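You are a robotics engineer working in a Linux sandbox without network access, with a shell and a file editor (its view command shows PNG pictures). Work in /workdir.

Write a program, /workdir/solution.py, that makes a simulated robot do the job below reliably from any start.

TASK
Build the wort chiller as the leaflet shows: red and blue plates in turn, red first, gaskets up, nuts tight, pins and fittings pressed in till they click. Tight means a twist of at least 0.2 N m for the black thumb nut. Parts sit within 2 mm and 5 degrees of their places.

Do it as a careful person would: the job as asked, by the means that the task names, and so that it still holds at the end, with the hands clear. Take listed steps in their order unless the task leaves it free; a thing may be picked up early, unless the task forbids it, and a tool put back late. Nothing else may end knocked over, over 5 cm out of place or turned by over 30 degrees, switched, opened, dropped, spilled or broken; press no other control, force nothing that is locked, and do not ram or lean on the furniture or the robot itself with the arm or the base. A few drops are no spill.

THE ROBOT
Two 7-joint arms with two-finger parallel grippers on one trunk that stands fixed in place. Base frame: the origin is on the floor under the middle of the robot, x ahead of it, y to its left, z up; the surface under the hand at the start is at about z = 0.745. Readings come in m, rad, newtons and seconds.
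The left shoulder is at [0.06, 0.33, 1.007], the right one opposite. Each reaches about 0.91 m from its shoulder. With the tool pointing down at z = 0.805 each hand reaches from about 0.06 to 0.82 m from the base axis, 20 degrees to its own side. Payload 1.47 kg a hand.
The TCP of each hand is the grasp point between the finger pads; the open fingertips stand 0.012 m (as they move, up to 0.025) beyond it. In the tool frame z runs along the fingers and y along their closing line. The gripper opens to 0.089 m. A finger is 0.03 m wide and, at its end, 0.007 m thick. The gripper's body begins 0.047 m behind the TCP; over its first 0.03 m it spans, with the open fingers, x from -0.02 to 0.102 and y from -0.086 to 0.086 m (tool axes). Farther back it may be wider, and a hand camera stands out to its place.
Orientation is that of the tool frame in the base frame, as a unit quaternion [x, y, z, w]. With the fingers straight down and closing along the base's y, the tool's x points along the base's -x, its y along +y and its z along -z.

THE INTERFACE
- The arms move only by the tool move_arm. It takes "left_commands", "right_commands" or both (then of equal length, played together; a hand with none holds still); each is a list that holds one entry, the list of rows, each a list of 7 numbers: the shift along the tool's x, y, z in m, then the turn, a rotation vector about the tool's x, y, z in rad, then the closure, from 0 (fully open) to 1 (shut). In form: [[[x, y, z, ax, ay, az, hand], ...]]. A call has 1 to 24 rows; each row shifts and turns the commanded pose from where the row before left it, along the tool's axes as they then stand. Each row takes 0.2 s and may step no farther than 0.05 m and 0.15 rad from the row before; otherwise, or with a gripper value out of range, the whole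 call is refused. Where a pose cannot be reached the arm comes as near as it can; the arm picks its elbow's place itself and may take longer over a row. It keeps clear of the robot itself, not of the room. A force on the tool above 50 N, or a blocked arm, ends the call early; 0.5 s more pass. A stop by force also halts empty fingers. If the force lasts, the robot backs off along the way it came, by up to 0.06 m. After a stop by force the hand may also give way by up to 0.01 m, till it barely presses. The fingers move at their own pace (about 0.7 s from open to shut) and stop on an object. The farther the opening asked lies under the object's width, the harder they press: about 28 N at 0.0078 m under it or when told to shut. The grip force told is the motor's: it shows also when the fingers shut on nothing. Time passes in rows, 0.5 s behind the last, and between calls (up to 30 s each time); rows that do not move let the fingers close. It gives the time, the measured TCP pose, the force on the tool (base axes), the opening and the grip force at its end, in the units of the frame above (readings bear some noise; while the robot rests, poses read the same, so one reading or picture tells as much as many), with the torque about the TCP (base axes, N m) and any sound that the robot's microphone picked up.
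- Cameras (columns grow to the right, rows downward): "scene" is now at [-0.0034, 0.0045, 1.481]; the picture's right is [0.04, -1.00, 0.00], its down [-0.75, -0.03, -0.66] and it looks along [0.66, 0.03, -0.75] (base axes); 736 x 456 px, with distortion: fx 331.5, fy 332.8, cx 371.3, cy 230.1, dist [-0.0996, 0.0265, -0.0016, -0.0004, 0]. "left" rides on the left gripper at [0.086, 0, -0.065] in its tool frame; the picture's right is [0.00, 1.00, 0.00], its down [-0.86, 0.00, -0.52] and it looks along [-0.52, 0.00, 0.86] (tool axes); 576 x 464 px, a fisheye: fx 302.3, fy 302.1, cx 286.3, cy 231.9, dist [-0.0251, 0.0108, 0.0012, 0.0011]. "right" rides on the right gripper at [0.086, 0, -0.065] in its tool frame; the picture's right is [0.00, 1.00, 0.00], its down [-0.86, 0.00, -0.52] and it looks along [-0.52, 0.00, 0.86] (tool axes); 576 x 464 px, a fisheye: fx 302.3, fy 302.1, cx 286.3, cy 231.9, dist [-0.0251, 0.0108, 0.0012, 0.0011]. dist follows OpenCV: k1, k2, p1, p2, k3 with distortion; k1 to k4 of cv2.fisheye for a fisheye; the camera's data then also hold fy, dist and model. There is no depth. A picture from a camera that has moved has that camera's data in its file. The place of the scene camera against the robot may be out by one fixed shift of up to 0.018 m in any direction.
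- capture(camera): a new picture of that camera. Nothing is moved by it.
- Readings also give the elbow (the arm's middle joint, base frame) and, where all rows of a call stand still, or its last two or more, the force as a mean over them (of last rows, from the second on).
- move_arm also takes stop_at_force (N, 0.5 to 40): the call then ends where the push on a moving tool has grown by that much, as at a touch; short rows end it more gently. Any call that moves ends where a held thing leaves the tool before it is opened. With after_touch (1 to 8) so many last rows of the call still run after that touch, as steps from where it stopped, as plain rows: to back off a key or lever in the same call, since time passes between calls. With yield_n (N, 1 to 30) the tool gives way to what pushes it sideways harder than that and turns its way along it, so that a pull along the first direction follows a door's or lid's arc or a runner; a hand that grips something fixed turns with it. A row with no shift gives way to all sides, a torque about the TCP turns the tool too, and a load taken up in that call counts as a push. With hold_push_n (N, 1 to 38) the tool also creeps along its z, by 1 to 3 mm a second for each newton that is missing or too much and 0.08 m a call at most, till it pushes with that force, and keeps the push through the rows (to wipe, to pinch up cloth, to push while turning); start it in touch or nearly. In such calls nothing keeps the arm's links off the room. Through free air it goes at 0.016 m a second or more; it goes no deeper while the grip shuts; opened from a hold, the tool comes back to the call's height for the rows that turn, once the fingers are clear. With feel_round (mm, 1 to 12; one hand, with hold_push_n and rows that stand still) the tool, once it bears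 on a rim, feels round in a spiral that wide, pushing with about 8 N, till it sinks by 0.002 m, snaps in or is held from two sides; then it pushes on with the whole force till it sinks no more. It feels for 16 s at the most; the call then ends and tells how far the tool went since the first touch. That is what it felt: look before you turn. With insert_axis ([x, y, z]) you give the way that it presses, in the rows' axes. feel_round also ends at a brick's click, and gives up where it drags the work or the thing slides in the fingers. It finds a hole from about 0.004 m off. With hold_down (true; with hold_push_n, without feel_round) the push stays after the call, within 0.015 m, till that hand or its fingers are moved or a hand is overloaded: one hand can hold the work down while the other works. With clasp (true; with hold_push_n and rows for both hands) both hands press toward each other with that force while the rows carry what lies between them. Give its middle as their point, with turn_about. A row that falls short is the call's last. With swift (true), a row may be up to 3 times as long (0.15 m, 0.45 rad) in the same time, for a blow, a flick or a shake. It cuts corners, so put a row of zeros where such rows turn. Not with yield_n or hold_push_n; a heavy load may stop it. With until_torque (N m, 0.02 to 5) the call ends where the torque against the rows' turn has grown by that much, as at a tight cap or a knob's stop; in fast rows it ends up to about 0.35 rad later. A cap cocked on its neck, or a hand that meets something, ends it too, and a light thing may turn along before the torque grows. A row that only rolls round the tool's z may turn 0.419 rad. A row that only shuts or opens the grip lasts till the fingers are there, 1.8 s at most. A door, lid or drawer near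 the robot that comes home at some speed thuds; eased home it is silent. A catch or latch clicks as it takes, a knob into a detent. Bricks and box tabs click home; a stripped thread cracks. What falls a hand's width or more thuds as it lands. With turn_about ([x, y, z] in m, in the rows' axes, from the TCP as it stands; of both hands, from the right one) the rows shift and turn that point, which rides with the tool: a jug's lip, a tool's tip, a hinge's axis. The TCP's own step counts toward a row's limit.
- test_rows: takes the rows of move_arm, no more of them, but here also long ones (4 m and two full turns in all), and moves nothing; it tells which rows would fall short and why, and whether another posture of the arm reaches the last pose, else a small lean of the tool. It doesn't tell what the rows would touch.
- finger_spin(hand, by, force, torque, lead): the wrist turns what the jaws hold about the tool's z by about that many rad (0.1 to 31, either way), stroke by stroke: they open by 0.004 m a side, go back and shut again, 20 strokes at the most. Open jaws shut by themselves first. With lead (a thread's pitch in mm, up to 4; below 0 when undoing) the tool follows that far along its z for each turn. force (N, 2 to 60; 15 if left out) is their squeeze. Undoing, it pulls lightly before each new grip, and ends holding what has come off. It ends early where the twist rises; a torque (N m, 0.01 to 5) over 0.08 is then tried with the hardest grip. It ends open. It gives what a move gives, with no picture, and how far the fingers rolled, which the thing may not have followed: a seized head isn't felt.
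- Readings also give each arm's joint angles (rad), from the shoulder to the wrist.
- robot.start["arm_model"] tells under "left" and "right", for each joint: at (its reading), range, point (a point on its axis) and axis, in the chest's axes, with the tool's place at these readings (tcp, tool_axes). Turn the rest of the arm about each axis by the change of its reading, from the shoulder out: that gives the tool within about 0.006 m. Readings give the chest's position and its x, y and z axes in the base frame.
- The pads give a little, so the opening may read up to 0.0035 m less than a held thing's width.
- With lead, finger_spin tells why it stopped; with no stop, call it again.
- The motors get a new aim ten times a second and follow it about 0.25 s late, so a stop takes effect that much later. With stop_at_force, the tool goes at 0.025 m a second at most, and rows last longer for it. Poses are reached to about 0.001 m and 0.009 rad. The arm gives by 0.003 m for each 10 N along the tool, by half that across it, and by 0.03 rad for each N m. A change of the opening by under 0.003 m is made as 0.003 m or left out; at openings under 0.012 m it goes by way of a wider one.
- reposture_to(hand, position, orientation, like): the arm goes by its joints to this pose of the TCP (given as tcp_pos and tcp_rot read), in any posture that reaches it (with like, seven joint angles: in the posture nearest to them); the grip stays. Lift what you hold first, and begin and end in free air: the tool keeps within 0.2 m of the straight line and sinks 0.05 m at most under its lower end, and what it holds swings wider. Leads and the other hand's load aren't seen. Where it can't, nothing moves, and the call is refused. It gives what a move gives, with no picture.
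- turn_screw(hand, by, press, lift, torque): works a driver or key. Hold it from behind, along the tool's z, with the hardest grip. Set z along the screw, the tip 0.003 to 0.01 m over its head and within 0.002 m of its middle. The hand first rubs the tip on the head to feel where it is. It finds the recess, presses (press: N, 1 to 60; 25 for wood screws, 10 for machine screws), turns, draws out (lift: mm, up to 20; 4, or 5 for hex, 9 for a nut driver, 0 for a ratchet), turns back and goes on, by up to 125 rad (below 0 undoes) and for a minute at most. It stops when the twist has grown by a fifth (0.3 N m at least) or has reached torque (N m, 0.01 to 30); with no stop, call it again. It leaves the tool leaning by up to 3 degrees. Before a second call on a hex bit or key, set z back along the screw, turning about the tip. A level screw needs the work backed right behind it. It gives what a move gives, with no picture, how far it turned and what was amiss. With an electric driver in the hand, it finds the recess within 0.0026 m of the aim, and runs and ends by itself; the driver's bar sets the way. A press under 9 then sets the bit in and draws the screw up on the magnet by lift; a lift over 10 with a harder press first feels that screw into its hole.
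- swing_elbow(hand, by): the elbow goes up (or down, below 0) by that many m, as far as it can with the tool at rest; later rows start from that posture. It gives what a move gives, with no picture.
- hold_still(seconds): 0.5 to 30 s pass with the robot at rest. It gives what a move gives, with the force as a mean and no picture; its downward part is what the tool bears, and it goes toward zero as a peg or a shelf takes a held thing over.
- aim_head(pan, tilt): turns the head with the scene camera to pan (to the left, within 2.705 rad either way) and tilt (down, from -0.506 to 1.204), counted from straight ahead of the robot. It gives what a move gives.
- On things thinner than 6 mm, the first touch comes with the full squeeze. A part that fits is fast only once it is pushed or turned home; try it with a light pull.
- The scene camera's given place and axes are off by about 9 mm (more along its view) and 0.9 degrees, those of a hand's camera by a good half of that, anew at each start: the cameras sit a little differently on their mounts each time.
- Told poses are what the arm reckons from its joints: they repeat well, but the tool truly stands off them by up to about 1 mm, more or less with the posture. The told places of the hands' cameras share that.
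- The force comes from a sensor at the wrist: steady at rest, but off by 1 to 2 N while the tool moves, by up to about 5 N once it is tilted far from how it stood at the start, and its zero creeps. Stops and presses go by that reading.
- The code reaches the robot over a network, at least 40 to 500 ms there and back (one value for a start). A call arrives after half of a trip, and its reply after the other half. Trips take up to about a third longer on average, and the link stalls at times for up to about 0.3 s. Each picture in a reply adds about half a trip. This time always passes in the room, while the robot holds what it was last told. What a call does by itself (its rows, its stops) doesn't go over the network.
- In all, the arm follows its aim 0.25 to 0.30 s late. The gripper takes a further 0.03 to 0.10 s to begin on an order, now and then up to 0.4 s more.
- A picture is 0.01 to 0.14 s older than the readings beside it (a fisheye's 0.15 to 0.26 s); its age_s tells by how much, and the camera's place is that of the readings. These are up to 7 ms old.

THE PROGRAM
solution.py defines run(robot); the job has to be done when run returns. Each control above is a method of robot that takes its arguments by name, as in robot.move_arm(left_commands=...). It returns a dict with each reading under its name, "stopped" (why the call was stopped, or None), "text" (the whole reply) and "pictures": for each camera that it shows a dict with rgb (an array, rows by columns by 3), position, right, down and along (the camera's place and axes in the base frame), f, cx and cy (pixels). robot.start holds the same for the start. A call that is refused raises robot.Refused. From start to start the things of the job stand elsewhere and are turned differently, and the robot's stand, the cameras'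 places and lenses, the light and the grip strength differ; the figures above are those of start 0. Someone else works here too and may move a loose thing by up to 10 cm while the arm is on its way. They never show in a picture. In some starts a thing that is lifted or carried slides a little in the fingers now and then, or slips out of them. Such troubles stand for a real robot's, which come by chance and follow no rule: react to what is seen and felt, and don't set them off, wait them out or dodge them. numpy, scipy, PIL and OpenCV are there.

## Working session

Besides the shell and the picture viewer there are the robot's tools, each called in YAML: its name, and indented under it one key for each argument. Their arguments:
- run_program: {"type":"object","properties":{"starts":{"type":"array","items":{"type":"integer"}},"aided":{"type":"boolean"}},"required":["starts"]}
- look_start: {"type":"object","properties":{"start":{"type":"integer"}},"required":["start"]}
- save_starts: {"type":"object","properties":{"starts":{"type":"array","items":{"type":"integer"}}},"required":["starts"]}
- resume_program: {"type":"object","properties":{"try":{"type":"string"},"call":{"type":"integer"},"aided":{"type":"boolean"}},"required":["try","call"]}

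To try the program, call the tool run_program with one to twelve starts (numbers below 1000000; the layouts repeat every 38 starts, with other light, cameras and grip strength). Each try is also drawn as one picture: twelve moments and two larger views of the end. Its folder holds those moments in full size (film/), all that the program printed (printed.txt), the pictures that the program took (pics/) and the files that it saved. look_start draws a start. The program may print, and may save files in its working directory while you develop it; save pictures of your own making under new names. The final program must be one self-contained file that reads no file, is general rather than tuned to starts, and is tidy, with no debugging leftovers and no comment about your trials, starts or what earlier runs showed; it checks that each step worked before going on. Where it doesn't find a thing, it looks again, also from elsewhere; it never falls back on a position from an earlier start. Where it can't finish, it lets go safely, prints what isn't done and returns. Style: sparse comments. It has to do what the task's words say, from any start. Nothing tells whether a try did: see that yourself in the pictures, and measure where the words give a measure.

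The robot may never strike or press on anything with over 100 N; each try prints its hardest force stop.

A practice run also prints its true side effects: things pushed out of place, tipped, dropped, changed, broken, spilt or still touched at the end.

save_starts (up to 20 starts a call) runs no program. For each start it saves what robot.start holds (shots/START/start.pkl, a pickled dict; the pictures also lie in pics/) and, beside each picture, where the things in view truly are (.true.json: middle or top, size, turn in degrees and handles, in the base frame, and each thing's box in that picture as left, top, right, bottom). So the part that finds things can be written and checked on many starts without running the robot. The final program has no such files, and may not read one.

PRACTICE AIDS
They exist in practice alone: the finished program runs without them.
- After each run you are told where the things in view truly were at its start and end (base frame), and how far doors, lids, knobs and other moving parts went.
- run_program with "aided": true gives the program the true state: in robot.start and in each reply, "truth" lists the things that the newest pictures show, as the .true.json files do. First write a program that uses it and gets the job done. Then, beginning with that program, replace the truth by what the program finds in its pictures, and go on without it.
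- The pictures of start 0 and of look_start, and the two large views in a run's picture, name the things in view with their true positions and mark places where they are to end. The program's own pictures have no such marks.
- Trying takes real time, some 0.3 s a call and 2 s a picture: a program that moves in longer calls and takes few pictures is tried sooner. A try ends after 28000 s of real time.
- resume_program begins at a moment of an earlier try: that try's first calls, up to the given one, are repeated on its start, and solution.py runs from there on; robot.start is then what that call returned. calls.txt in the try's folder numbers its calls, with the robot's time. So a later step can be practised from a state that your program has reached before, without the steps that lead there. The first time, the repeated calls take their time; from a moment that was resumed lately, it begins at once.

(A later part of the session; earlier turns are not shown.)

```bash
cd /workdir/dev; cat p3_vision.py p3b_search.py
```

```text
# ---------------------------------------------------------------- pictures and edge fits

TINTS = {RED: (0.8, -1.4, 0.6), BLUE: (-0.9, 0., 0.9), BRASS: (0.25, 0.65, -1.3), WOOD: (0.9, 0., -0.9),
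         BLACK: (-0.33, -0.34, -0.33)}
NOMINAL_MOUNT = Pose((0.0863, 0, -0.0648), exp_rot([0, -0.5439, 0]) @ exp_rot(UP * PI / 2))


def sample(image, uv):
    flat_uv = uv.reshape(-1, 2).astype(np.float32)
    grid = np.pad(flat_uv, ((0, 512 - len(flat_uv) % 512), (0, 0))).reshape(-1, 512, 2)
    values = cv2.remap(image, grid, None, cv2.INTER_LINEAR, borderMode=cv2.BORDER_REPLICATE)
    return values.reshape(-1, *image.shape[2:])[:len(flat_uv)].reshape(*uv.shape[:-1], *image.shape[2:])


def told_pose(data):
    u, _, vt = np.linalg.svd(np.array([data['right'], data['down'], data['along']]).T)
    return Pose(data['position'], u @ vt)


class View:
    """A picture with its camera, which sits at mount on tool (the scene camera: on the base frame)."""

    def __init__(self, data, tool=None, mount=None, gap=None):
        self.data, self.tool, self.mount, self.gap = data, tool or Pose(), mount or told_pose(data), gap
        self.focal = np.array([data['f'], data.get('fy', data['f'])])
        self.middle = np.array([data['cx'], data['cy']])
        self.dist, self.fisheye = np.array(data['dist'], float), data['model'] == 'fisheye'
        rgb = np.asarray(data['rgb'], np.float32)
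        self.size = np.array(rgb.shape[1::-1])
        pixels = rgb[::4, ::4].reshape(-1, 3)
        top, low = pixels.max(1), pixels.min(1)
        pale = pixels[(low > 0.6 * top) & (top < 250) & (top >= min(np.percentile(top, 55), 150))]
        white = np.median(pale, axis=0) if len(pale) > 50 else np.ones(3)
        self.rgb = cv2.GaussianBlur(rgb * (white.mean() / white).astype(np.float32), (0, 0), 0.6)
        self.bright = np.percentile(pixels.mean(1), 85)

    @property
    def pose(self):
        return self.tool @ self.mount

    def pixels(self, q):
        """Pixels of points given in the camera's frame."""
        d = self.dist
        if self.fisheye:
            r = norm(q[..., :2]) + 1e-12
            t = np.arctan2(r, q[..., 2])
            t2 = t * t
            xy = q[..., :2] * (t * (1 + t2 * (d[0] + t2 * (d[1] + t2 * (d[2] + t2 * d[3])))) / r)[..., None]
        else:
            z = np.maximum(q[..., 2], 1e-3)
            a, b = q[..., 0] / z, q[..., 1] / z
            r2 = np.minimum(a * a + b * b, 3)
            k = 1 + r2 * (d[0] + r2 * (d[1] + r2 * d[4]))
            xy = np.stack([a * k + 2 * d[2] * a * b + d[3] * (r2 + 2 * a * a),
                           b * k + d[2] * (r2 + 2 * b * b) + 2 * d[3] * a * b], -1)
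        return xy * self.focal + self.middle

    def project(self, points):
        return self.pixels(self.pose.inv()(points))

    def inside(self, uv, border=6):
        ok = ((uv > border) & (uv < self.size - 1 - border)).all(-1)
        return ok & (norm(uv - self.middle) < 1.03 * self.focal[0] - border) if self.fisheye else ok

    def shows(self, points, others=(), border=15):
        """Which of the points are in the picture and not hidden."""
        rays = np.atleast_2d(points) - self.pose.p
        depth = cast(self.pose.p, unit(rays), self.hand() + list(others))[0]
        return self.inside(self.project(np.atleast_2d(points)), border) & (depth > norm(rays))

    def hand(self):
        return [Part('hand', self.tool, hand_shape(self.gap))] if self.gap is not None else []

    def overhead(self, points, masked=()):
        """Colours at a grid of points, and which of them the picture shows past the hand and the masked parts."""
        free = np.ones(self.rgb.shape[:2], np.float32)
        for part in self.hand() + list(masked):
            for solid in part.shape:
                outline = self.project(part.pose(solid.edges(part.pose.inv()(self.pose.p), 8 * MM)[0]))
                cv2.fillConvexPoly(free, cv2.convexHull(outline.astype(np.int32)), 0)
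        uv = self.project(points)
        shown = self.inside(uv) * sample(cv2.erode(free, np.ones((5, 5))), uv)
        return sample(self.rgb, uv), cv2.erode(shown, np.ones((3, 3)))


class Trace:
    """Points on a part's outline that a view should show, each with the contrast to expect."""

    def __init__(self, view, part, others, spacing=3.5):
        self.view, self.part = view, part
        eye = view.pose.p
        step = max(spacing * norm(part.pose.p - eye) / view.focal[0], 0.8 * MM)
        pieces = [s.edges(part.pose.inv()(eye), step) for s in part.shape if s.traced]
        local, tangent = (np.vstack(x) for x in zip(*pieces))
        own = np.concatenate([[s.material] * len(x[0]) for s, x in zip([s for s in part.shape if s.traced], pieces)])
        points, tangent = part.pose(local), tangent @ part.pose.R.T
        across = np.cross(tangent, unit(points - eye))
        keep = view.inside(view.project(points)) & (norm(across) > 0.25)
        local, own, points, tangent, across = local[keep], own[keep], points[keep], tangent[keep], unit(across[keep])
        scene = [part] + [o for o in others if o is not part] + (view.hand() if part.kind != 'fingers' else [])
        (da, ma), (db, mb) = (cast(eye, unit(points + s * across - eye), scene) for s in (0.1 * MM, -0.1 * MM))
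        reach = norm(points - eye)
        keep = (np.minimum(da, db) > reach - 4 * MM) & (ma != HAND) & (mb != HAND) & ((ma == own) | (mb == own))
        keep &= (own != CHROME) | np.isin(ma, (RED, BLUE)) | np.isin(mb, (RED, BLUE))
        with np.errstate(invalid='ignore'):
            keep &= (ma != mb) | ((own == STEEL) & (np.abs(da - db) > 4 * MM))
        self.local, points, own, ma, mb = local[keep], points[keep], own[keep], ma[keep], mb[keep]
        uv = view.project(points)
        along = unit(view.project(points + 1e-4 * tangent[keep]) - uv)
        self.normal = along[:, ::-1] * [1, -1]
        self.normal *= np.sign(((view.project(points + 1e-4 * across[keep]) - uv) * self.normal).sum(1))[:, None]
        self.normal *= np.where(ma == own, 1, -1)[:, None]
        self.tint = np.array([TINTS.get(m, (0, 0, 0)) for m in own], float).reshape(-1, 3)
        other = np.where(ma == own, mb, ma)
        self.tint[(own == HOLE) & (other == BLACK)] = TINTS[BLACK]
        for colour in (RED, BLUE):
            self.tint[np.isin(own, (STEEL, CHROME)) & (other == colour)] = -np.array(TINTS[colour])
        self.material = own

    def __len__(self):
        return len(self.local)

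    def contrast(self, inner, outer):
        """How well colours on the two sides of the points agree with the edge expected there."""
        d = inner - outer
        tinted = (d * self.tint).sum(-1)
        return np.where(self.tint.any(1), tinted, 0.58 * norm(d)) / (0.5 * (inner + outer).mean(-1) + 20)

    def measure(self, reach):
        """Finds the edge within reach (px) of each point; gives its pixel and a weight."""
        uv = self.view.project(self.part.pose(self.local))
        s = np.arange(-reach - 1.5, reach + 1.6, 0.5)
        grid = uv + s[:, None, None] * self.normal
        along = self.normal[:, ::-1] * [1, -1]
        colour = sum(sample(self.view.rgb, grid + k * along) for k in (-1, 0, 1)) / 3
        score = self.contrast(colour[4:], colour[:-4])
        slope = score * (0.5 * (colour[4:] + colour[:-4]).mean(-1) + 20)
        s = s[2:-2]
        peak = (slope[1:-1] >= slope[2:]) & (slope[1:-1] > slope[:-2])
        rank = np.where(peak, np.sqrt(np.maximum(score[1:-1], 0)), 0) * np.exp(-(s[1:-1, None] / reach) ** 2)
        i, n = rank.argmax(0) + 1, np.arange(len(self))
        a, b, c = slope[i - 1, n], slope[i, n], slope[i + 1, n]
        offset = s[i] + 0.25 * np.clip((a - c) / np.minimum(a - 2 * b + c, -1e-6), -1, 1)
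        self.found = uv + offset[:, None] * self.normal
        self.weight = np.where(rank.max(0) > 0, np.clip((score[i, n] - 0.025) / 0.1, 0, 1), 0)

    def residual(self):
        """Distances to the found edges (px), and how they change as the points move in the base frame."""
        camera = self.view.pose
        q = camera.inv()(self.part.pose(self.local))
        r = ((self.view.pixels(q + 1e-6 * np.eye(4, 3, -1)[:, None]) - self.found) * self.normal).sum(-1)
        return r[0], (r[1:] - r[0]).T / 1e-6 @ camera.R.T

    def agreement(self):
        self.measure(2.5)
        return (self.weight > 0.25) & (np.abs(self.residual()[0]) < 1.2)


class Freedom:
    """Six unknowns with a prior (mm, degrees) that move the named poses about a frame."""

    def __init__(self, frame, sigma, targets):
        self.frame, self.x = frame, np.zeros(6)
        self.sigma = np.maximum(np.r_[np.array(sigma[:3]) * MM, np.radians(sigma[3:])], 1e-7)
        self.targets = [(thing, name, getattr(thing, name)) for thing, name in targets]

    def apply(self):
        change = self.frame @ Pose(self.x[:3], exp_rot(self.x[3:])) @ self.frame.inv()
        for thing, name, first in self.targets:
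            setattr(thing, name, change @ first)

    def jacobian(self, trace, gradient):
        for thing, name, _ in self.targets:
            if thing is trace.part or thing is trace.view and (name == 'mount' or trace.part.kind != 'fingers'):
                frame = trace.view.tool @ self.frame if name == 'mount' else self.frame
                g = gradient @ frame.R * (1 if name == 'pose' else -1)
                return np.c_[g, np.cross(frame.inv()(trace.part.pose(trace.local)) - self.x[:3], g)]
        return None


def refine(pairs, others, freedoms, reaches=(4, 2.5, 2.5)):
    """Moves the freedoms till the outlines of the (view, part) pairs lie on the pictures' edges."""
    sigma = np.concatenate([f.sigma for f in freedoms])
    traces = []
    for reach in reaches:
        traces = [t for t in (Trace(view, part, others) for view, part in pairs) if len(t) > 5]
        for t in traces:
            t.measure(reach)
        for _ in range(3):
            x = np.concatenate([f.x for f in freedoms])
            H, g = np.diag(sigma ** -2), x / sigma ** 2
            for t in traces:
                r, gradient = t.residual()
                blocks = [(k, f.jacobian(t, gradient)) for k, f in enumerate(freedoms)]
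                index = np.concatenate([6 * k + np.arange(6) for k, J in blocks if J is not None])
                J = np.hstack([J for _, J in blocks if J is not None])
                w = 0.5 * t.weight / (1 + (r / (0.25 * reach)) ** 2)
                H[np.ix_(index, index)] += J.T @ (J * w[:, None])
                g[index] += J.T @ (w * r)
            for f, d in zip(freedoms, np.linalg.solve(H, g).reshape(-1, 6)):
                f.x = f.x - d
                f.apply()
    return traces


def quality(traces):
    """The share of outline points that lie on an edge."""
    good = np.concatenate([t.agreement() for t in traces] + [[]])
    return good.mean() if len(good) > 12 else 0.


def fit(views, parts, others, sigma, reaches=(7, 4, 2.5), frame=None):
    """Moves the parts as one body onto the pictures; gives the share of their outline that agrees."""
    freedom = Freedom(frame or parts[0].pose, sigma, [(p, 'pose') for p in parts])
    return quality(refine([(v, p) for v in views for p in parts], others, [freedom], reaches))


def mount_by_fingers(views):
    """A first guess of where a hand camera sits on its tool."""
    fingers = [(v, Part('fingers', v.tool, finger_shape(v.gap))) for v in views]
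    best = (-1, NOMINAL_MOUNT)
    for shift in sorted(product((0, 7, -7), repeat=3), key=np.linalg.norm):
        first = NOMINAL_MOUNT.shifted(np.array(shift) * MM)
        for view in views:
            view.mount = first
        freedom = Freedom(first, [5, 5, 5, .2, .2, .2], [(v, 'mount') for v in views])
        best = max(best, (quality(refine(fingers, [], [freedom], (20, 10, 5, 3))), views[0].mount), key=lambda b: b[0])
        if best[0] > 0.7:
            break
    for view in views:
        view.mount = best[1]


def mount_by_plates(views, plates):
    """Where the camera sits, from the fingers and from plates seen from several sides."""
    fingers = [(v, Part('fingers', v.tool, finger_shape(v.gap))) for v in views]
    freedoms = [Freedom(views[0].mount, [5, 5, 5, .5, .5, .5], [(v, 'mount') for v in views])]
    freedoms += [Freedom(p.pose, [15, 15, 1, .1, .1, 5], [(p, 'pose')]) for p in plates]
    freedoms += [Freedom(v.tool, [.3, .3, .3, .08, .08, .08], [(v, 'tool')]) for v in views]
    for reach in (8, 5, 3, 2.5):
        for view, part in fingers:
            part.pose = view.tool
        traces = refine(fingers + list(product(views, plates)), plates, freedoms, [reach])
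    return quality([t for t in traces if t.part in plates])
# ---------------------------------------------------------------- searching for things

OUTLINE = -1
# kind: height of its foot over the table, height of the face looked at (mm), turns to try (degrees), cues
LOOKS = {
    'table': (0, 0, np.arange(0, 180, 2.5), [OUTLINE, WHITE]),
    'base': (0, 24, range(0, 180, 4), [OUTLINE, HOLE]), 'cover': (0, 8, range(0, 180, 4), [OUTLINE, RED, BLUE]),
    'red plate': (15, 4, range(0, 180, 4), [RED]), 'blue plate': (15, 4, range(0, 180, 4), [BLUE]),
    'holder': (0, 24, range(0, 360, 6), [WOOD]), 'nut': (0, 13, [0], [BLACK]),
    'red fitting': (0, 13, [0], [RED]), 'blue fitting': (0, 13, [0], [BLUE]),
}


def edge_field(image, scale):
    """Edge strength along the doubled angle of the gradient, so that light and dark sides count alike."""
    gx, gy = (cv2.Sobel(image, cv2.CV_32F, *d) / scale for d in ((1, 0), (0, 1)))
    size = np.hypot(gx, gy) + 1e-6
    return np.dstack([gx * gx - gy * gy, 2 * gx * gy]) * (np.minimum(size, 1) / size ** 2)[..., None]


def cue_map(colours, cue, bright):
    r, g, b = np.moveaxis(colours / (colours.mean(-1, keepdims=True) + 25), -1, 0)
    grey = colours.mean(-1)
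    if cue == OUTLINE:
        return edge_field(grey, 0.8 * (cv2.blur(grey, (3, 3)) + 20))
    if cue == HOLE:
        value = (1 - grey / (cv2.blur(grey, (11, 11)) + 5) - 0.1) / 0.3
    elif cue == STEEL:
        value = (cv2.morphologyEx(grey, cv2.MORPH_GRADIENT, np.ones((3, 3))) / (grey + 20) - 0.1) / 0.15 - 4 * np.abs(r - b)
    elif cue == WHITE:
        value = (colours.max(-1) / bright - 0.55) / 0.3
    elif cue == BLACK:
        light = colours.max(-1)
        value = (0.8 - light / (cv2.morphologyEx(light, cv2.MORPH_CLOSE, np.ones((19, 19))) + 1)) / 0.25 - 4 * np.abs(r - b)
    else:
        value = {RED: r - g - 1.3 * np.maximum(g - b, 0) - 0.06, BLUE: np.minimum(b - g, 0.6 * (b - r)) - 0.14,
                 WOOD: np.minimum(g - b, 2 * (g - b) - 0.7 * (r - g)) - 0.1, BRASS: g - b - np.abs(r - g) - 0.1}[cue] / 0.15
    return np.clip(value, 0, 1)[..., None]


def grid(half, cell):
    x, y = np.meshgrid(*(np.arange(-int(h / cell), int(h / cell) + 1) * cell for h in half))
    return np.stack([x, y, 0 * x], -1)


@cache
def templates(kind, cell):
    """What the cues of a thing look like from above, at each of its turns."""
    _, _, turns, cues = LOOKS[kind]
    part = Part(kind, Pose())
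    points = grid([part.radius + 0.008 if len(turns) > 1 else 0.02] * 2, cell / 2)
    eye = UP * 100
    top = cast(eye, unit(points.reshape(-1, 3) - eye), [part])[1].reshape(points.shape[:2])
    middle, size = len(top) // 2, len(top) // 4
    result = []
    for yaw in np.radians(turns):
        c, s = 2 * np.cos(yaw), 2 * np.sin(yaw)
        turn = np.array([[c, s, middle - size * (c + s)], [-s, c, middle - size * (c - s)]])
        draw = lambda mask: cv2.warpAffine(cv2.GaussianBlur(mask.astype(np.float32), (0, 0), 1), turn,
                                           (2 * size + 1,) * 2, flags=cv2.WARP_INVERSE_MAP | cv2.INTER_LINEAR)
        layers = []
        for cue in cues:
            if cue == OUTLINE:
                layer = edge_field(draw(top != NONE), 4)
                layers.append(layer / norm(layer).sum())
            else:
                own, near = draw(top == cue), draw(cv2.dilate(np.uint8(top == cue), np.ones((13, 13))))
                layers.append((own / own.sum() - (near - own) / (near - own).sum())[..., None])
        result.append((yaw, np.dstack(layers) / len(cues)))
    return result


def nearest(views, part, count=3):
    centre = part.pose((0, 0, 0.01))
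    return sorted((v for v in views if v.shows(centre)[0]), key=lambda v: norm(v.pose.p - centre))[:count]


def candidates(views, kind, region, half, count, cell=2 * MM, level=None):
    """The best matches of a thing in a region of the table, each as (score, part)."""
    foot, face, _, cues = LOOKS[kind]
    level = level or TABLE_Z + foot * MM
    points = Pose((*region.p[:2], level + face * MM), region.R)(grid(half, cell))
    total, weight = 0, 1e-3
    for view in views:
        colours, shown = view.overhead(points)
        trust = (shown * np.minimum(0.3 / norm(points - view.pose.p), 2) ** 3)[..., None]
        total = total + trust * np.dstack([cue_map(colours, cue, view.bright) for cue in cues])
        weight = weight + trust
    layers = np.float32(total / weight)
    options = templates(kind, cell)
    scores = np.array([sum(cv2.filter2D(layers[..., k], -1, t[..., k], borderType=cv2.BORDER_CONSTANT)
                           for k in range(t.shape[2])) for _, t in options])
    best, found = scores.max(0), []
    for _ in range(count):
        i = np.unravel_index(best.argmax(), best.shape)
        yaw = region.yaw + options[scores[:, i[0], i[1]].argmax()][0]
        found.append((best[i], Part(kind, flat(*points[i][:2], level, yaw))))
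        best[norm(points - points[i]) < min(0.05, 1.2 * found[-1][1].radius)] = -1
    return found
```

```bash
cd /workdir/dev; cat p3c_hunt.py p4_motion.py p5_bench.py
```

```text
# ---------------------------------------------------------------- searching for a part that may lie any way

# small parts: height of the middle of the body (mm), tilts at which they come to rest (degrees)
BODIES = {'nut': (10, (0, 48, 90, 180)), 'fitting': (10, (0, 90)), 'thermometer': (5, (0, 30, 63, 90, 180))}
CELL = 2.5 * MM


def family(kind):
    return kind.split()[-1]


def telltales(kind):
    """The cues that give a part away, each with points of the part that bear it."""
    shape = SHAPES[kind]
    if family(kind) in BODIES:
        return {shape[0].material: np.array([[0, 0, BODIES[family(kind)][0] * MM]])}
    marks = {}
    for solid in [s for s in shape if s.material in (RED, BLUE, BRASS)]:
        along = np.diag(solid.half)[solid.half.argmax()] * (0.6 if solid.round else 1)
        marks.setdefault(solid.material, []).extend(np.linspace(-along, along, int(norm(along) / 0.008) + 3) + solid.centre)
    return {cue: np.array(points) for cue, points in marks.items()}


def evidence(views, cue, points, known):
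    """How strongly the pictures show a cue at a block of points, where the known things don't account for it."""
    masked = [Part(p.kind, p.pose, shape) for p in known if (shape := [s for s in p.shape if cue in (s.material, STEEL)])]
    total, count = 0, 0
    for view in views:
        colours, shown = view.overhead(points.reshape(-1, *points.shape[2:]), masked)
        total, count = total + shown * cue_map(colours, cue, view.bright)[..., 0], count + shown
    return (total / np.maximum(count, 2)).reshape(points.shape[:3])


def tilted(rng, count, spread):
    turns = Rotation.from_rotvec(rng.normal(size=(count, 3)) * np.reshape(spread, (-1, 1)) * [1, 1, 0])
    return (turns * Rotation.from_rotvec(np.outer(rng.uniform(-PI, PI, count), UP))).as_matrix()


def hunt(views, kind, around, known, count=4):
    """The poses near a place that fit a part's cues best, by random climbing; each as (score, pose)."""
    marks, rng = telltales(kind), np.random.default_rng(0)
    half = min(0.11 + Part(kind, Pose()).radius, 0.19)
    points = grid((half, half), CELL) + [*around[:2], TABLE_Z] + np.arange(56)[:, None, None, None] * CELL * UP
    sharp = {cue: evidence(views, cue, points, known) for cue in marks}
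    blur = 4 if kind == 'thermometer' else 2 if family(kind) in BODIES else 1.5
    soft = {cue: gaussian_filter(v, blur) for cue, v in sharp.items()}

    def score(p, R, volumes):
        values = []
        for cue, local in marks.items():
            index = (local @ R.swapaxes(-1, -2) + p[..., None, :] - points[0, 0, 0]) / CELL
            values.append(map_coordinates(volumes[cue], np.moveaxis(index, -1, 0)[::-1], order=1).mean(-1))
        return np.mean(values, axis=0)

    cue, local = next(iter(marks.items()))
    odds, n = soft[cue].ravel().astype(float) ** 3 + 1e-12, 40000
    R = tilted(rng, n, rng.choice([0, 1, 2] if kind == 'pin' else [0, 0.15, 0.4], n))
    p = points.reshape(-1, 3)[rng.choice(len(odds), n, p=odds / odds.sum())] - (R @ rng.choice(local, n)[..., None])[..., 0]
    best = np.argsort(-score(p, R, soft))[:400 if len(local) > 1 else n // 2:1 if len(local) > 1 else 50]
    p, R = p[best], R[best]
    for step in range(12):
        size = 0.8 ** step * np.linspace(0, 1, 16)[:, None, None]
        ps = p + 6 * MM * size * rng.normal(size=(16, len(p), 3))
        Rs = Rotation.from_rotvec((0.15 * size * rng.normal(size=ps.shape)).reshape(-1, 3)).as_matrix().reshape(16, -1, 3, 3) @ R
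        scores = score(ps, Rs, soft if step < 6 or len(local) == 1 else sharp)
        best = scores.argmax(0), np.arange(len(p))
        p, R, scores = ps[best], Rs[best], scores[best]
    middles, found = p + R @ local.mean(0), []
    for _ in range(count):
        k = scores.argmax()
        if scores[k] > 0.12:
            found.append((scores[k], Pose(p[k], R[k])))
        scores[norm(middles - middles[k]) < 0.015] = 0
    return found


def lies(kind, pose):
    """The ways in which a small part may lie about the place that was found for it."""
    if family(kind) not in BODIES:
        return [pose]
    height, tilts = BODIES[family(kind)]
    middle = pose(UP * height * MM)
    turns = [exp_rot(UP * yaw) @ exp_rot([0, tilt, 0]) for tilt in np.radians(tilts)
             for yaw in np.arange(0, 2 * PI, PI / 6 if np.sin(tilt) > 0.1 else 7)]
    return [Pose(middle - R[:, 2] * height * MM, R) for R in turns]


def pin_down(views, kind, pose, known):
    """The best fit of a part from the poses that it may have about a rough one, as (quality, part)."""
    fits = []
    for first in lies(kind, pose):
        part = Part(kind, first)
        middle = first @ Pose(part.shape[0].centre)
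        fits.append((fit(views, [part], known, (4, 4, 4, 5, 5, 0 if kind in ROUND else 3), (8, 4), middle), part))
    fits = [(fit(views, [part], known, (2, 2, 2, 5, 5, 0 if kind in ROUND else 2), (4, 2.5), part.pose @ Pose(part.shape[0].centre)), part)
            for _, part in sorted(fits, key=lambda f: -f[0])[:4]]
    return max(fits, key=lambda f: f[0])
# ---------------------------------------------------------------- the arms

STRETCH = 0.644  # shoulder to wrist, with the elbow still a little bent


class Trouble(Exception):
    """A step did not work out."""


class Slipped(Trouble):
    """A part has left the hand."""


class Loose(Trouble):
    """A part no longer sits well in the hand."""


def between(a, b, t):
    return Pose(a.p + t * (b.p - a.p), a.R @ exp_rot(t * log_rot(a.R.T @ b.R)))


class Kinematics:
    def __init__(self, model, chest):
        self.at, self.range = np.array(model['at']), np.array(model['range'])
        self.points, self.axes = np.array(model['point']) + chest, unit(np.array(model['axis']))
        u, _, vt = np.linalg.svd(np.array(model['tool_axes']).T)
        self.tool = Pose(np.array(model['tcp']) + chest, u @ vt)

    def forward(self, q):
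        """The tool's pose, and a point and the direction of each joint's axis."""
        R, t, points, axes = np.eye(3), np.zeros(3), np.zeros((7, 3)), np.zeros((7, 3))
        for i in range(7):
            points[i], axes[i] = R @ self.points[i] + t, R @ self.axes[i]
            R = R @ exp_rot(self.axes[i] * (q[i] - self.at[i]))
            t = points[i] - R @ self.points[i]
        return Pose(R @ self.tool.p + t, R @ self.tool.R), points, axes

    def solve(self, goal, q, swing=0.):
        q = np.array(q, float)
        for _ in range(40):
            tool, points, axes = self.forward(q)
            error = np.r_[goal.p - tool.p, 0.3 * log_rot(goal.R @ tool.R.T), 0.1 * (swing - q[2])]
            J = np.vstack([np.cross(axes, tool.p - points).T, 0.3 * axes.T, 0.1 * np.eye(7)[2]])
            step = np.linalg.solve(J.T @ J + 1e-4 * np.eye(7), J.T @ error)
            q += step * min(1, 0.4 / np.abs(step).max())
            if np.abs(step).max() < 1e-3:
                break
        q[6] = wrap(q[6])
        inside = (q > self.range[:, 0] + 0.08).all() and (q < self.range[:, 1] - 0.08).all()
        return q if inside and norm(error[:6]) < 2e-3 and norm(points[5] - points[0]) < STRETCH else None

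    def links(self, q):
        """The tool's pose, and points along the arm's middle line."""
        tool, points, _ = self.forward(q)
        chain = np.vstack([points[[3, 5, 6]], tool((0, 0, -0.15))])
        return tool, np.vstack([np.linspace(a, b, 4) for a, b in zip(chain, chain[1:])])


class Arm:
    def __init__(self, robot, side):
        self.robot, self.side, self.sign = robot, side, 1 if side == 'left' else -1
        self.kin = Kinematics(robot.start['arm_model'][side], np.array(robot.start['chest position']))
        self.shoulder = self.kin.points[0]
        self.closure, self.mount, self.clicked = 0., NOMINAL_MOUNT, False
        self.load, self.hold, self.first_hold, self.origin, self.seat = None, None, None, None, None
        self.width, self.last_view = 0, None
        self.read(robot.start)

    def read(self, reply, aim=None):
        get = lambda name: np.array(reply[f'{self.side}_{name}'], float)
        self.pose = Pose(get('tcp_pos'), Rotation.from_quat(get('tcp_rot')).as_matrix())
        self.q, self.force, self.gap = get('joint angles'), get('contact_force'), float(get('finger_gap'))
        self.twist = get('moment')[2]
        self.text, self.stopped = reply['text'], reply['stopped']
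        self.clicked |= 'heard' in self.text and ('snap' in self.text or 'click' in self.text)
        self.aim = self.pose if aim is None or self.stopped or 'short' in self.text else aim
        if self.load:
            self.load.pose = self.pose @ self.hold
            if self.closure == 1 and (self.gap < self.width - 3 * MM or 'left the tool' in self.text):
                raise Slipped(f'the {self.load.kind} slipped out of the hand')
        return reply

    @property
    def inward(self):
        return unit((self.shoulder - self.pose.p) * [1, 1, 0])

    def posture(self, goal):
        if norm(goal((0, 0, -0.247)) - self.shoulder) > STRETCH + 0.08:
            return None
        azimuth = np.arctan2(goal.R[0, 1], -goal.R[1, 1])
        bearing = np.arctan2(*(goal.p - self.shoulder)[1::-1])
        return self.kin.solve(goal, [self.sign * -bearing, 0.4, 0, 1.6, 0, 1.0, self.sign * wrap(azimuth - bearing)])

    def send(self, rows, **options):
        rows = [[float(v) for v in row] for row in rows]
        return self.robot.move_arm(**{f'{self.side}_commands': [rows]}, **options)

    def move(self, *goals, gap=None, step=0.04, **options):
        """Goes through the poses on straight lines; the fingers go to the gap on the way."""
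        if gap is not None:
            self.closure = 1 - gap / FULL_GAP
        path = [self.aim]
        for goal in goals:
            last = path[-1]
            n = int(max(norm(goal.p - last.p) / step, norm(log_rot(last.R.T @ goal.R)) / 0.13)) + 1
            path += [between(last, goal, (i + 1) / n) for i in range(n)]
        for i in range(0, len(path) - 1, 24):
            piece = path[i:i + 25]
            steps = [a.inv() @ b for a, b in zip(piece, piece[1:])]
            self.read(self.send([[*s.p, *log_rot(s.R), self.closure] for s in steps], **options), piece[-1])
            if self.stopped:
                break
        return not self.stopped

    def grip(self, gap):
        self.closure = 1 - gap / FULL_GAP
        self.read(self.send([[0, 0, 0, 0, 0, 0, self.closure]]), self.aim)

    def roll(self, by, gap, rise=0., **options):
        """Sets the fingers, then turns the tool about its own axis."""
        self.closure = 1 - gap / FULL_GAP
        n = int(abs(by) / 0.415) + 1
        rows = [[0] * 6] + [[*(rise * self.pose.R[2]), 0, 0, 0]] * bool(rise) + [[0, 0, 0, 0, 0, by / n]] * n + [[0] * 6]
        self.read(self.send([row + [self.closure] for row in rows], **options))

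    def lower(self, depth, force, **options):
        return self.move(self.aim.raised(-depth), stop_at_force=force, **options)

    def press(self, limit, depth):
        """Pushes down step by step till it clicks; the steps lean against the arm's sideways give."""
        floor = self.pose.p[2] - depth
        self.rest()
        zero = self.force * [1, 1, 0]
        for _ in range(14):
            if self.clicked or self.stopped or self.force[2] > limit or self.pose.p[2] < floor:
                break
            sideways = np.clip(0.2 * (self.force * [1, 1, 0] - zero), -1, 1) + self.inward * (self.force[2] > 2)
            goal = self.aim.shifted((sideways - 3.5 * UP) * MM)
            self.move(goal, goal, goal)
        self.move(between(self.aim, self.pose, 0.9))

    def settle(self, goal):
        """Goes to the goal, and once more if the tool has come to rest beside it."""
        self.move(goal)
        self.rest()
        error = (goal.p - self.pose.p) * [1, 1, 0]
        if norm(error) > 0.9 * MM:
            self.move(self.aim.shifted(0.6 * error))

    def jump(self, goal, q):
        self.read(self.robot.reposture_to(hand=self.side, position=goal.p.tolist(), like=q.tolist(),
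                                          orientation=Rotation.from_matrix(goal.R).as_quat().tolist()), goal)

    def rest(self, seconds=0.5):
        self.read(self.robot.hold_still(seconds=seconds), self.aim)

    def look(self):
        self.rest()
        self.last_view = self.view(self.robot.capture(camera=self.side))
        return self.last_view

    def preview(self, tool):
        view = copy(self.last_view)
        view.tool, view.mount, view.gap = tool, self.mount, self.gap
        return view

    def view(self, reply):
        data = reply['pictures'][self.side]
        return View(data, Pose(self.pose.p, told_pose(data).R @ NOMINAL_MOUNT.R.T), self.mount, self.gap)
# ---------------------------------------------------------------- the table and the ways over it

CRUISE = TABLE_Z + 0.11


class Bench:
    """What stands on the table, and how the arms get about over it."""

    def __init__(self, robot):
        self.robot, self.arms = robot, [Arm(robot, side) for side in ('left', 'right')]
        self.table, self.active = None, None
        self.loose, self.built, self.fixed = [], [], []

    @property
    def things(self):
        return self.loose + self.built + self.fixed

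    def room(self, points):
        """Distance from the walls at the table's left and back, and from the leaflet that leans there."""
        x, y, z = self.table.inv()(points).T
        leaflet = np.maximum(0.9 * (0.065 + 0.45 * z - x), np.abs(y) - 0.25)
        return np.min([0.534 - y, 0.6 + y, 0.3 - x, leaflet], axis=0)

    def clearance(self, points, ignore=()):
        least = self.room(points).min()
        low = points[points[:, 2] < CRUISE + 0.02]
        for part in self.things:
            near = low[norm(low - part.pose.p) < part.radius + 0.02]
            if len(near) and part not in ignore:
                least = min(least, part.distance(near).min())
        return least

    def bulk(self, arm):
        points = hand_points(round(arm.gap / MM), 10 * MM)
        return np.vstack([points, arm.hold(skin(arm.load.shape, 10 * MM))]) if arm.load else points

    def aloft(self, arm, pose, rise=0.):
        lowest = pose(self.bulk(arm))[:, 2].min()
        inward = unit((arm.shoulder - pose.p) * [1, 1, 0])
        return pose.raised(max(CRUISE + rise - lowest, 0)).shifted(0.5 * rise * inward)

    def swing_is_free(self, arm, first, last):
        bulk, gaps = self.bulk(arm), []
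        for q in np.linspace(first, last, 16):
            tool, links = arm.kin.links(q)
            points = tool(bulk)
            gaps.append(min(self.room(points).min(), self.room(links).min() - 0.055,
                            points[:, 2].min() - (CRUISE - 0.025)))
        return min(gaps) > min(0.015, gaps[0] - 0.003, gaps[-1] - 0.003)

    def swing(self, arm, goal):
        """Goes by the joints to a pose over the goal, on a way that has been checked."""
        for rise in (0, 0.025, 0.06, 0.11):
            start, end = self.aloft(arm, arm.aim, rise), self.aloft(arm, goal, rise)
            first, last = arm.kin.solve(start, arm.q, arm.q[2]), arm.posture(end)
            if first is not None and last is not None and self.swing_is_free(arm, first, last):
                if norm(start.p - arm.aim.p) > MM:
                    arm.move(self.aloft(arm, arm.aim), start)
                try:
                    arm.jump(end, last)
                    return not arm.stopped
                except self.robot.Refused:
                    continue
        return False

    def parking(self, arm):
        ahead = self.table.R[:, 0]
        return Pose(arm.shoulder + 0.33 * ahead, pointing(self.table.yaw))

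    def park(self, arm):
        if not self.swing(arm, self.parking(arm)):
            raise Trouble(f'the {arm.side} arm has no free way back')

    def travel(self, arm, goal):
        if self.active not in (arm, None):
            self.park(self.active)
        self.active = arm
        if not self.swing(arm, goal):
            self.park(arm)
            if not self.swing(arm, goal):
                raise Trouble(f'the {arm.side} arm has no free way')
        if norm(goal.p - arm.aim.p) > MM and not arm.move(self.aloft(arm, goal), goal):
            raise Trouble(f'the {arm.side} hand met something on its way')

    def find_table(self, views):
        _, table = candidates(views, 'table', flat(0.5, 0, 0), (0.9, 1.2), 1, cell=10 * MM)[0]
        refine([(v, table) for v in views], [], [Freedom(table.pose, (20, 20, 0, 0, 0, 3), [(table, 'pose')])], (12, 8, 5))
        ahead = table.pose.R[:, 0] @ table.pose.p > 0
        self.table = table.pose @ flat(0, 0, 0, 0 if ahead else PI)

    def tour(self, turn=0.):
        """Pictures of each half of the table from several sides."""
        views = {arm: [] for arm in self.arms}
        for side, arms in ((-1, self.arms[::-1]), (1, self.arms)):
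            for x, y, z, azimuth, gap in ((-.18, .03, .18, 0, FULL_GAP), (-.15, .2, .15, -90, FULL_GAP),
                                          (-.12, .33, .17, 0, FULL_GAP), (-.15, .31, .15, 80, .05),
                                          (-.15, .27, .16, 140, .025)):
                goal = self.table @ Pose((x, side * y, z), pointing(side * np.radians(azimuth) + turn))
                arm = next((a for a in arms if a.posture(goal) is not None), None)
                if arm:
                    self.travel(arm, goal)
                    if abs(arm.gap - gap) > 3 * MM and not arm.load:
                        arm.grip(gap)
                    views[arm].append(arm.look())
        return views
```

```bash
cd /workdir/dev; cat p6_stock.py; cat y0.py y2.py y3.py y5.py
```

```text
# ---------------------------------------------------------------- keeping track of the parts

STOCK = {'red plate': 4, 'blue plate': 4, 'cover': 1, 'base': 1, 'holder': 1, 'thermometer': 1, 'pin': 2, 'nut': 4,
         'red fitting': 2, 'blue fitting': 2}
SOCKETS = {'pin': [flat(-HOLDER_PITCH, 0, 6 * MM), flat(0, 0, 6 * MM)], 'thermometer': [flat(HOLDER_PITCH, 0, 29 * MM)]}
ROUND = ('pin', 'nut', 'red fitting', 'blue fitting', 'thermometer')
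SURE = 0.58


def leeway(part):
    return 4, 4, 0.7, 0.2, 0.2, 0 if part.kind in ROUND else 3


class Store(Bench):
    """Finds the parts, and finds them again when they have been moved."""

    def known(self, kind):
        return [p for p in self.things + [a.load for a in self.arms if a.load] if p.kind == kind]

    def lacking(self):
        return [kind for kind, count in STOCK.items() if len(self.known(kind)) < count]

    def calibrate(self, arm, views):
        mount_by_fingers(views)
        plates = [p for kind in ('red plate', 'blue plate')
                  for score, p in candidates(views, kind, self.table @ flat(-0.09, 0, 0), (0.21, 0.53), 4) if score > 0.35]
        good = len(plates) > 1 and mount_by_plates(views, plates) > 0.8
        arm.mount = views[0].mount
        return good

    def survey(self):
        first = {arm: arm.view(self.robot.start) for arm in self.arms}
        self.find_table(list(first.values()))
        for arm in self.arms:
            self.park(arm)
        views = self.tour()
        self.arms = [arm for arm in self.arms if len(views[arm]) > 2]
        if not all([self.calibrate(arm, views[arm]) for arm in self.arms]):
            more = self.tour(turn=0.5)
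            views = {arm: views[arm] + more[arm] for arm in self.arms}
            if not all([self.calibrate(arm, views[arm]) for arm in self.arms]):
                raise Trouble('the hand cameras could not be calibrated')
        for arm in self.arms:
            first[arm].mount = arm.mount
        views = [view for arm in self.arms for view in views[arm]]
        self.find_table(views + [first[arm] for arm in self.arms])
        self.restock(views)

    def guesses(self, views, kind, around):
        if kind in SOCKETS:
            return [Part(kind, holder.pose @ socket) for holder in self.known('holder') for socket in SOCKETS[kind]]
        region, half = self.table @ flat(-0.09, 0, 0), (0.215, 0.525)
        if around is not None:
            region, half = Pose(around, self.table.R), [0.13 + Part(kind, Pose()).radius] * 2
        return [part for score, part in candidates(views, kind, region, half, STOCK[kind] + 10) if score > 0.3]

    def vacant(self, part):
        x, y, _ = self.table.inv()(part.pose.p)
        probe = part.pose([(0, 0, 3 * MM), (0, 0, 17 * MM)])
        beneath = ('holder',) if part.kind in SOCKETS else ('rest',) if 'plate' in part.kind else ()
        return abs(x) < 0.3 and abs(y) < 0.52 and all(p.distance(probe).min() > 3 * MM
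                                                      for p in self.things if p.kind not in beneath)

    def enter(self, part):
        {'base': self.built, 'holder': self.fixed}.get(part.kind, self.loose).append(part)
        if 'plate' in part.kind:
            self.fixed.append(Part('rest', part.pose))

    def confirm(self, views, part):
        """Fits a part where it was last seen; it is struck off the list if the pictures don't show it there."""
        before = part.pose
        if fit(views, [part], self.things, leeway(part)) > SURE - 0.08:
            return True
        self.loose = [p for p in self.loose if p is not part]
        self.fixed = [p for p in self.fixed if p is not part and norm(p.pose.p - before.p) > 0.02]
        part.pose = before
        return False

    def collect(self, views, around=None):
        """Enters the missing parts that the pictures show; gives the places that are worth a closer look."""
        hints = []
        for kind in self.lacking():
            for part in self.guesses(views, kind, around):
                if len(self.known(kind)) < STOCK[kind] and self.vacant(part):
                    guess = Part(kind, part.pose)
                    if fit(nearest(views, part), [part], self.things, leeway(part)) > SURE:
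                        self.enter(part)
                    else:
                        hints.append(guess)
        return [p.pose.p for p in hints if p.kind in self.lacking() and self.vacant(p)]

    def look_at(self, point, height=0.13, skip=0):
        """A picture of a place from above; skip picks another side to see it from."""
        options = []
        for arm in sorted(self.arms, key=lambda a: (a.load is not None, norm(a.shoulder - point))):
            bearing = np.arctan2(*(point - arm.shoulder)[1::-1])
            for turn, back in product((0, 1.2, -1.2, 2.4), (0, 0.05, 0.1)):
                goal = Pose((*point[:2], TABLE_Z + height), pointing(bearing + turn, 2 * back))
                goal = goal.shifted(-back * goal.R[:, 0] * [1, 1, 0])
                if (arm, turn) not in [o[:2] for o in options] and arm.posture(self.aloft(arm, goal)) is not None \
                        and self.room(goal(self.bulk(arm))).min() > 0.01:
                    options.append((arm, turn, self.aloft(arm, goal)))
        if not options:
            return []
        arm, _, goal = options[skip % len(options)]
        self.travel(arm, goal)
        if not arm.load and arm.gap < 0.06:
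            arm.grip(FULL_GAP)
        return [arm.look()]

    def restock(self, views, around=None):
        """Looks, and looks again from elsewhere, till no part is missing."""
        hints = self.collect(views, around)
        for k in range(2 if around is not None else 0):
            if self.lacking():
                views = views + self.look_at(around, 0.2, k)
                self.recheck(views[-1:], around, 0.25)
                hints = self.collect(views[1:] or views, around)
        for turn in (0.5, -0.5, None):
            for point in hints[:4]:
                if self.lacking():
                    self.collect(self.look_at(point) or views, point)
            if not self.lacking() or turn is None:
                break
            views = [view for own in self.tour(turn).values() for view in own]
            self.recheck(views, self.table.p, 1)
            hints = self.collect(views)
        if self.lacking():
            raise Trouble('not found: ' + ', '.join(self.lacking()))

    def recheck(self, views, around, radius):
        """Makes sure that the things in plain view round a place are still where they were."""
        for part in self.known('holder') + list(self.loose):
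            others = [p for p in self.things if p is not part]
            marks = part.pose(skin(part.shape[:1], 1)[1::2] + UP * 2 * MM)
            seen = [v for v in nearest(views, part) if v.shows(marks, others).all()]
            if seen and norm((part.pose.p - around)[:2]) < radius:
                self.confirm(seen, part)
import pickle, time, traceback
np.set_printoptions(precision=4, suppress=True, linewidth=200)
SHOTS=[]
import builtins
def log(*a,**k):
    with open('log.txt','a') as f: builtins.print(*a,file=f)
_view=Arm.view
def _v(s,reply):
    v=_view(s,reply); d=dict(v.data); d.pop('rgb')
    d.update(png=cv2.imencode('.png',v.data['rgb'])[1],tcp=v.tool.p,gap=v.gap,side=s.side,n=getattr(s.robot,'n',0),mount=(s.mount.p,s.mount.R),truth=reply.get('truth'),name=STAGE[0])
    v.shot=len(SHOTS); SHOTS.append(d)
    with open('shots.pkl','ab') as f: pickle.dump(d,f)
    return v
Arm.view=_v
STAGE=['']
class Log:
    def __init__(s,r): s.r=r; s.start=r.start; s.Refused=r.Refused; s.n=0; s.t=0
    def __getattr__(s,name):
        def f(**k):
            t0=time.time()
            try: r=getattr(s.r,name)(**k)
            except s.Refused as e: log('   REFUSED',name,e); raise
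            s.n+=1; s.t=r.get('time_s',s.t); open('times.txt','a').write('%d %s real %.1f sim %.1f %s\n'%(s.n,name,time.time()-t0,s.t,STAGE[0]))
            extra=[l for l in r['text'].split('\n') if l.strip() and not l.startswith(('left_','right_','time_s','chest','head pan')) and 'joints allow' not in l and not l.startswith('stops so far')]
            if name!='capture' and (extra or r.get('stopped')): log('   #%d'%s.n,name,'>>',' | '.join(extra).replace('the force on the tool changed by as much as was asked; the commanded pose now lies on the row\'s line, as far along as the tool got','FORCE')[:300])
            return r
        return f
_fit=fit
def fit(views, parts, others, sigma, reaches=(7, 4, 2.5), frame=None):
    a=parts[0].pose; g=_fit(views,parts,others,sigma,reaches,frame); b=parts[0].pose
    if not QUIET[0]: log('   fit %s%s v%s q%.2f p%s d%s dyaw%.1f tilt%.1f'%(parts[0].kind,'+'*(len(parts)>1),[getattr(v,'shot',-1) for v in views],g,b.p,((b.p-a.p)*1e3).round(1),np.degrees(wrap(b.yaw-a.yaw)),np.degrees(b.tilt)))
    return g
QUIET=[False]
def spy(cls,name,after):
    old=getattr(cls,name)
    def f(s,*a,**k):
        r=old(s,*a,**k); after(s,r,*a,**k); return r
    setattr(cls,name,f)
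def quiet(cls,name):
    old=getattr(cls,name)
    def f(s,*a,**k):
        q=QUIET[0]; QUIET[0]=True
        try: return old(s,*a,**k)
        finally: QUIET[0]=q
    setattr(cls,name,f)
quiet(Store,'collect'); quiet(Store,'recheck')
spy(Store,'enter',lambda s,r,p: log('   enter',p.kind,p.pose.p,round(np.degrees(p.pose.yaw))) if STAGE[0]!='0 finding the parts' else 0)
spy(Store,'confirm',lambda s,r,v,p: r or log('   LOST',p.kind,p.pose.p,[x.shot for x in v]))
spy(Job,'plan',lambda s,r,*a: log('   plan',r[0].side,r[1].kind,r[1].pose.p,'lean %.0f cant %.0f'%(np.degrees(np.arcsin(r[2].R[2,0])),np.degrees(np.arcsin(r[2].R[2,1])))))
spy(Arm,'lower',lambda s,r,d,f,**k: log('   lower %g: left %s F%s gap %.1f'%(f,'%.1f'%((s.load.pose.p[2]-JOB[0].base.pose.p[2]-SEAT[0])*1e3) if s.load else s.pose.p,s.force,s.gap*1e3)))
spy(Arm,'roll',lambda s,r,by,gap,*a,**k: log('   roll %.2f: q7 %.2f p%s F%s tw %.2f gap %.1f'%(by,s.q[6],s.pose.p,s.force,s.twist,s.gap*1e3)) if gap==0 else 0)
spy(Job,'take',lambda s,r,arm,*a: log('   take',r,'gap %.1f F%s'%(arm.gap*1e3,arm.force)))
spy(Job,'fetch',lambda s,r,kind,seat: SEAT.__setitem__(0,seat.p[2]))
def traced(cls,name,show):
    old=getattr(cls,name)
    def f(s,*a,**k):
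        arm=s if isinstance(s,Arm) else a[0]; out=[]; rd=arm.read
        def read(*x,**y):
            r=rd(*x,**y); out.append(show(arm,*a)); return r
        arm.read=read
        try: return old(s,*a,**k)
        finally: del arm.read; log('   %s:'%name,' '.join(out))
    setattr(cls,name,f)
traced(Arm,'press',lambda a,*x: '%.1f(%.0f,%.0f,%.1f)%s'%((a.pose.p[2]-.745)*1e3,*a.force,'*'*a.clicked))
spy(Job,'tighten',lambda s,r,c: log('   tightened',c,r,'t %.0f'%s.robot.t))
quiet(Job,'measure_load')
spy(Job,'measure_load',lambda s,r,a,v: log('   load: slide',((a.first_hold.inv()@a.hold).p*1e3).round(1),'tilt %.1f'%np.degrees((a.first_hold.inv()@a.hold).tilt)))
_rel=Job.release
def rel(s,arm,seat,rise):
    log('   release: off %s F%s'%(((arm.load.pose.p-s.base.pose(seat.p))*1e3).round(1),arm.force)); return _rel(s,arm,seat,rise)
Job.release=rel
_rec=Job.recover
def rec(s,t): log('   TROUBLE',repr(t),'at',s.active.pose.p); print(STAGE[0],repr(t)); return _rec(s,t)
Job.recover=rec
JOB=[None]; SEAT=[0]
def save(job,k):
    d=dict(k=k,table=job.table,loose=job.loose,built=job.built,fixed=job.fixed,active=job.active and job.active.side,arms={a.side:(a.mount,a.closure,a.load,a.hold,a.width,a.seat) for a in job.arms})
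    class P(pickle.Pickler):
        def persistent_id(s,o):
            if isinstance(o,Pose): return ('pose',pickle.dumps((o.p,o.R)))
            if isinstance(o,Part): return ('part',pickle.dumps((o.kind,o.pose.p,o.pose.R)))
    with open('state_%d.pkl'%k,'wb') as f: P(f).dump(d)
def load(job,path):
    class U(pickle.Unpickler):
        def persistent_load(s,i):
            a=pickle.loads(i[1]); return Pose(*a) if i[0]=='pose' else Part(a[0],Pose(*a[1:]))
    d=U(open(path,'rb')).load()
    job.table,job.loose,job.built,job.fixed=d['table'],d['loose'],d['built'],d['fixed']; job.arms=[a for a in job.arms if a.side in d['arms']]
    for a in job.arms: a.mount,a.closure,a.load,a.hold,a.width,a.seat=d['arms'][a.side]
    job.active=next((a for a in job.arms if a.side==d['active']),None)
    return d['k']
LAST=22
def run(robot):
    robot=Log(robot); job=JOB[0]=Job(robot); steps=list(job.steps())
    for k in range(LAST):
        name,step=steps[k]; STAGE[0]='%d %s'%(k,name); log('==',STAGE[0],'call',robot.n,'t %.0f'%robot.t)
        try: job.attempt(step)
        except Exception as e: log(traceback.format_exc()); print(STAGE[0],repr(e)); break
        save(job,k+1)
def run(robot):
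    robot=Log(robot); job=JOB[0]=Job(robot); steps=list(job.steps()); seed=int(abs(robot.start['left_tcp_pos'][0])*1e4+abs(robot.start['right_tcp_pos'][1])*1e4); rng=np.random.default_rng(seed)
    def do(k):
        name,step=steps[k]; STAGE[0]='%d %s'%(k,name); log('==',STAGE[0],'call',robot.n,'t %.0f'%robot.t)
        try: job.attempt(step)
        except Exception as e: log(traceback.format_exc()); print(STAGE[0],repr(e))
    do(0); N=[100]
    arm=job.arms[-1]; spot=max([job.table@Pose((x,y,0.03),pointing(0)) for x in (-.27,-.22,-.15,-.1) for y in np.arange(-.2,.15,.03)],key=lambda g: job.clearance(g(hand_points(59)))*(arm.posture(g) is not None)).raised(.01)
    for gap in (0.024,0.059):
        goal=spot; job.travel(arm,goal); arm.grip(gap); arm.lower(0.03,3); arm.rest(); log('touch gap',arm.gap,'tip z',arm.pose.p[2]-fingertip(arm.gap),arm.force); arm.lower(0.003,30); arm.rest(); log('  more: tip z',arm.pose.p[2]-fingertip(arm.gap),arm.force); arm.move(job.aloft(arm,arm.pose))
    def drop(kind,seat,lo,hi):
        N[0]+=1; STAGE[0]='drop %d %s'%(N[0],kind); log('==',STAGE[0]); job.lacking=lambda: []
        try:
            arm,seat=job.fetch(kind,seat); goal=job.viewpoint(arm,seat,STUD_TOP-seat.p[2]+0.022); f=rng.uniform(lo,hi)
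            a=arm.aim; job.travel(arm,job.aloft(arm,Pose(a.p+f*(goal.p-a.p),goal.R if f>.5 else a.R)))
            place=arm.load.pose.p; arm.load=None; arm.grip(arm.width+0.005); arm.grip(FULL_GAP); n0=len(SHOTS)
            for k in range(3): job.look_at(place,0.17,k)
            save(job,N[0]); log('DROP',N[0],kind,'f %.2f'%f,list(place.round(4)),n0,len(SHOTS))
            pickle.dump((N[0],kind,f,place,n0,len(SHOTS)),open('drops.pkl','ab'))
        except Exception as e:
            log(traceback.format_exc()); print(STAGE[0],repr(e))
            for a in job.arms:
                if a.load: a.load=None; a.grip(FULL_GAP)
    A=rng.random()<.6
    if A:
        for k in range(1,6): do(k)
    else:
        drop('pin',flat(PIN_X,0,.012),0,.7); drop('pin',flat(PIN_X,0,.012),.5,1)
    top=flat(0,0,0.07)
    drop('thermometer',top,0.1,.7)
    for k in range(3): drop('nut',flat(STUD_X,STUD_Y,.07),0,1)
    for kind in ('red fitting','blue fitting','blue fitting'): drop(kind,flat(PORT_X,PORT_Y,.07),0,.8)
    drop('blue plate',flat(0,0,.04),.85,1.0); drop('red plate',flat(0,0,.04),.4,.85); drop('blue plate',flat(0,0,.04),0.05,.5); drop('cover',flat(0,0,.06),.1,.8)
```

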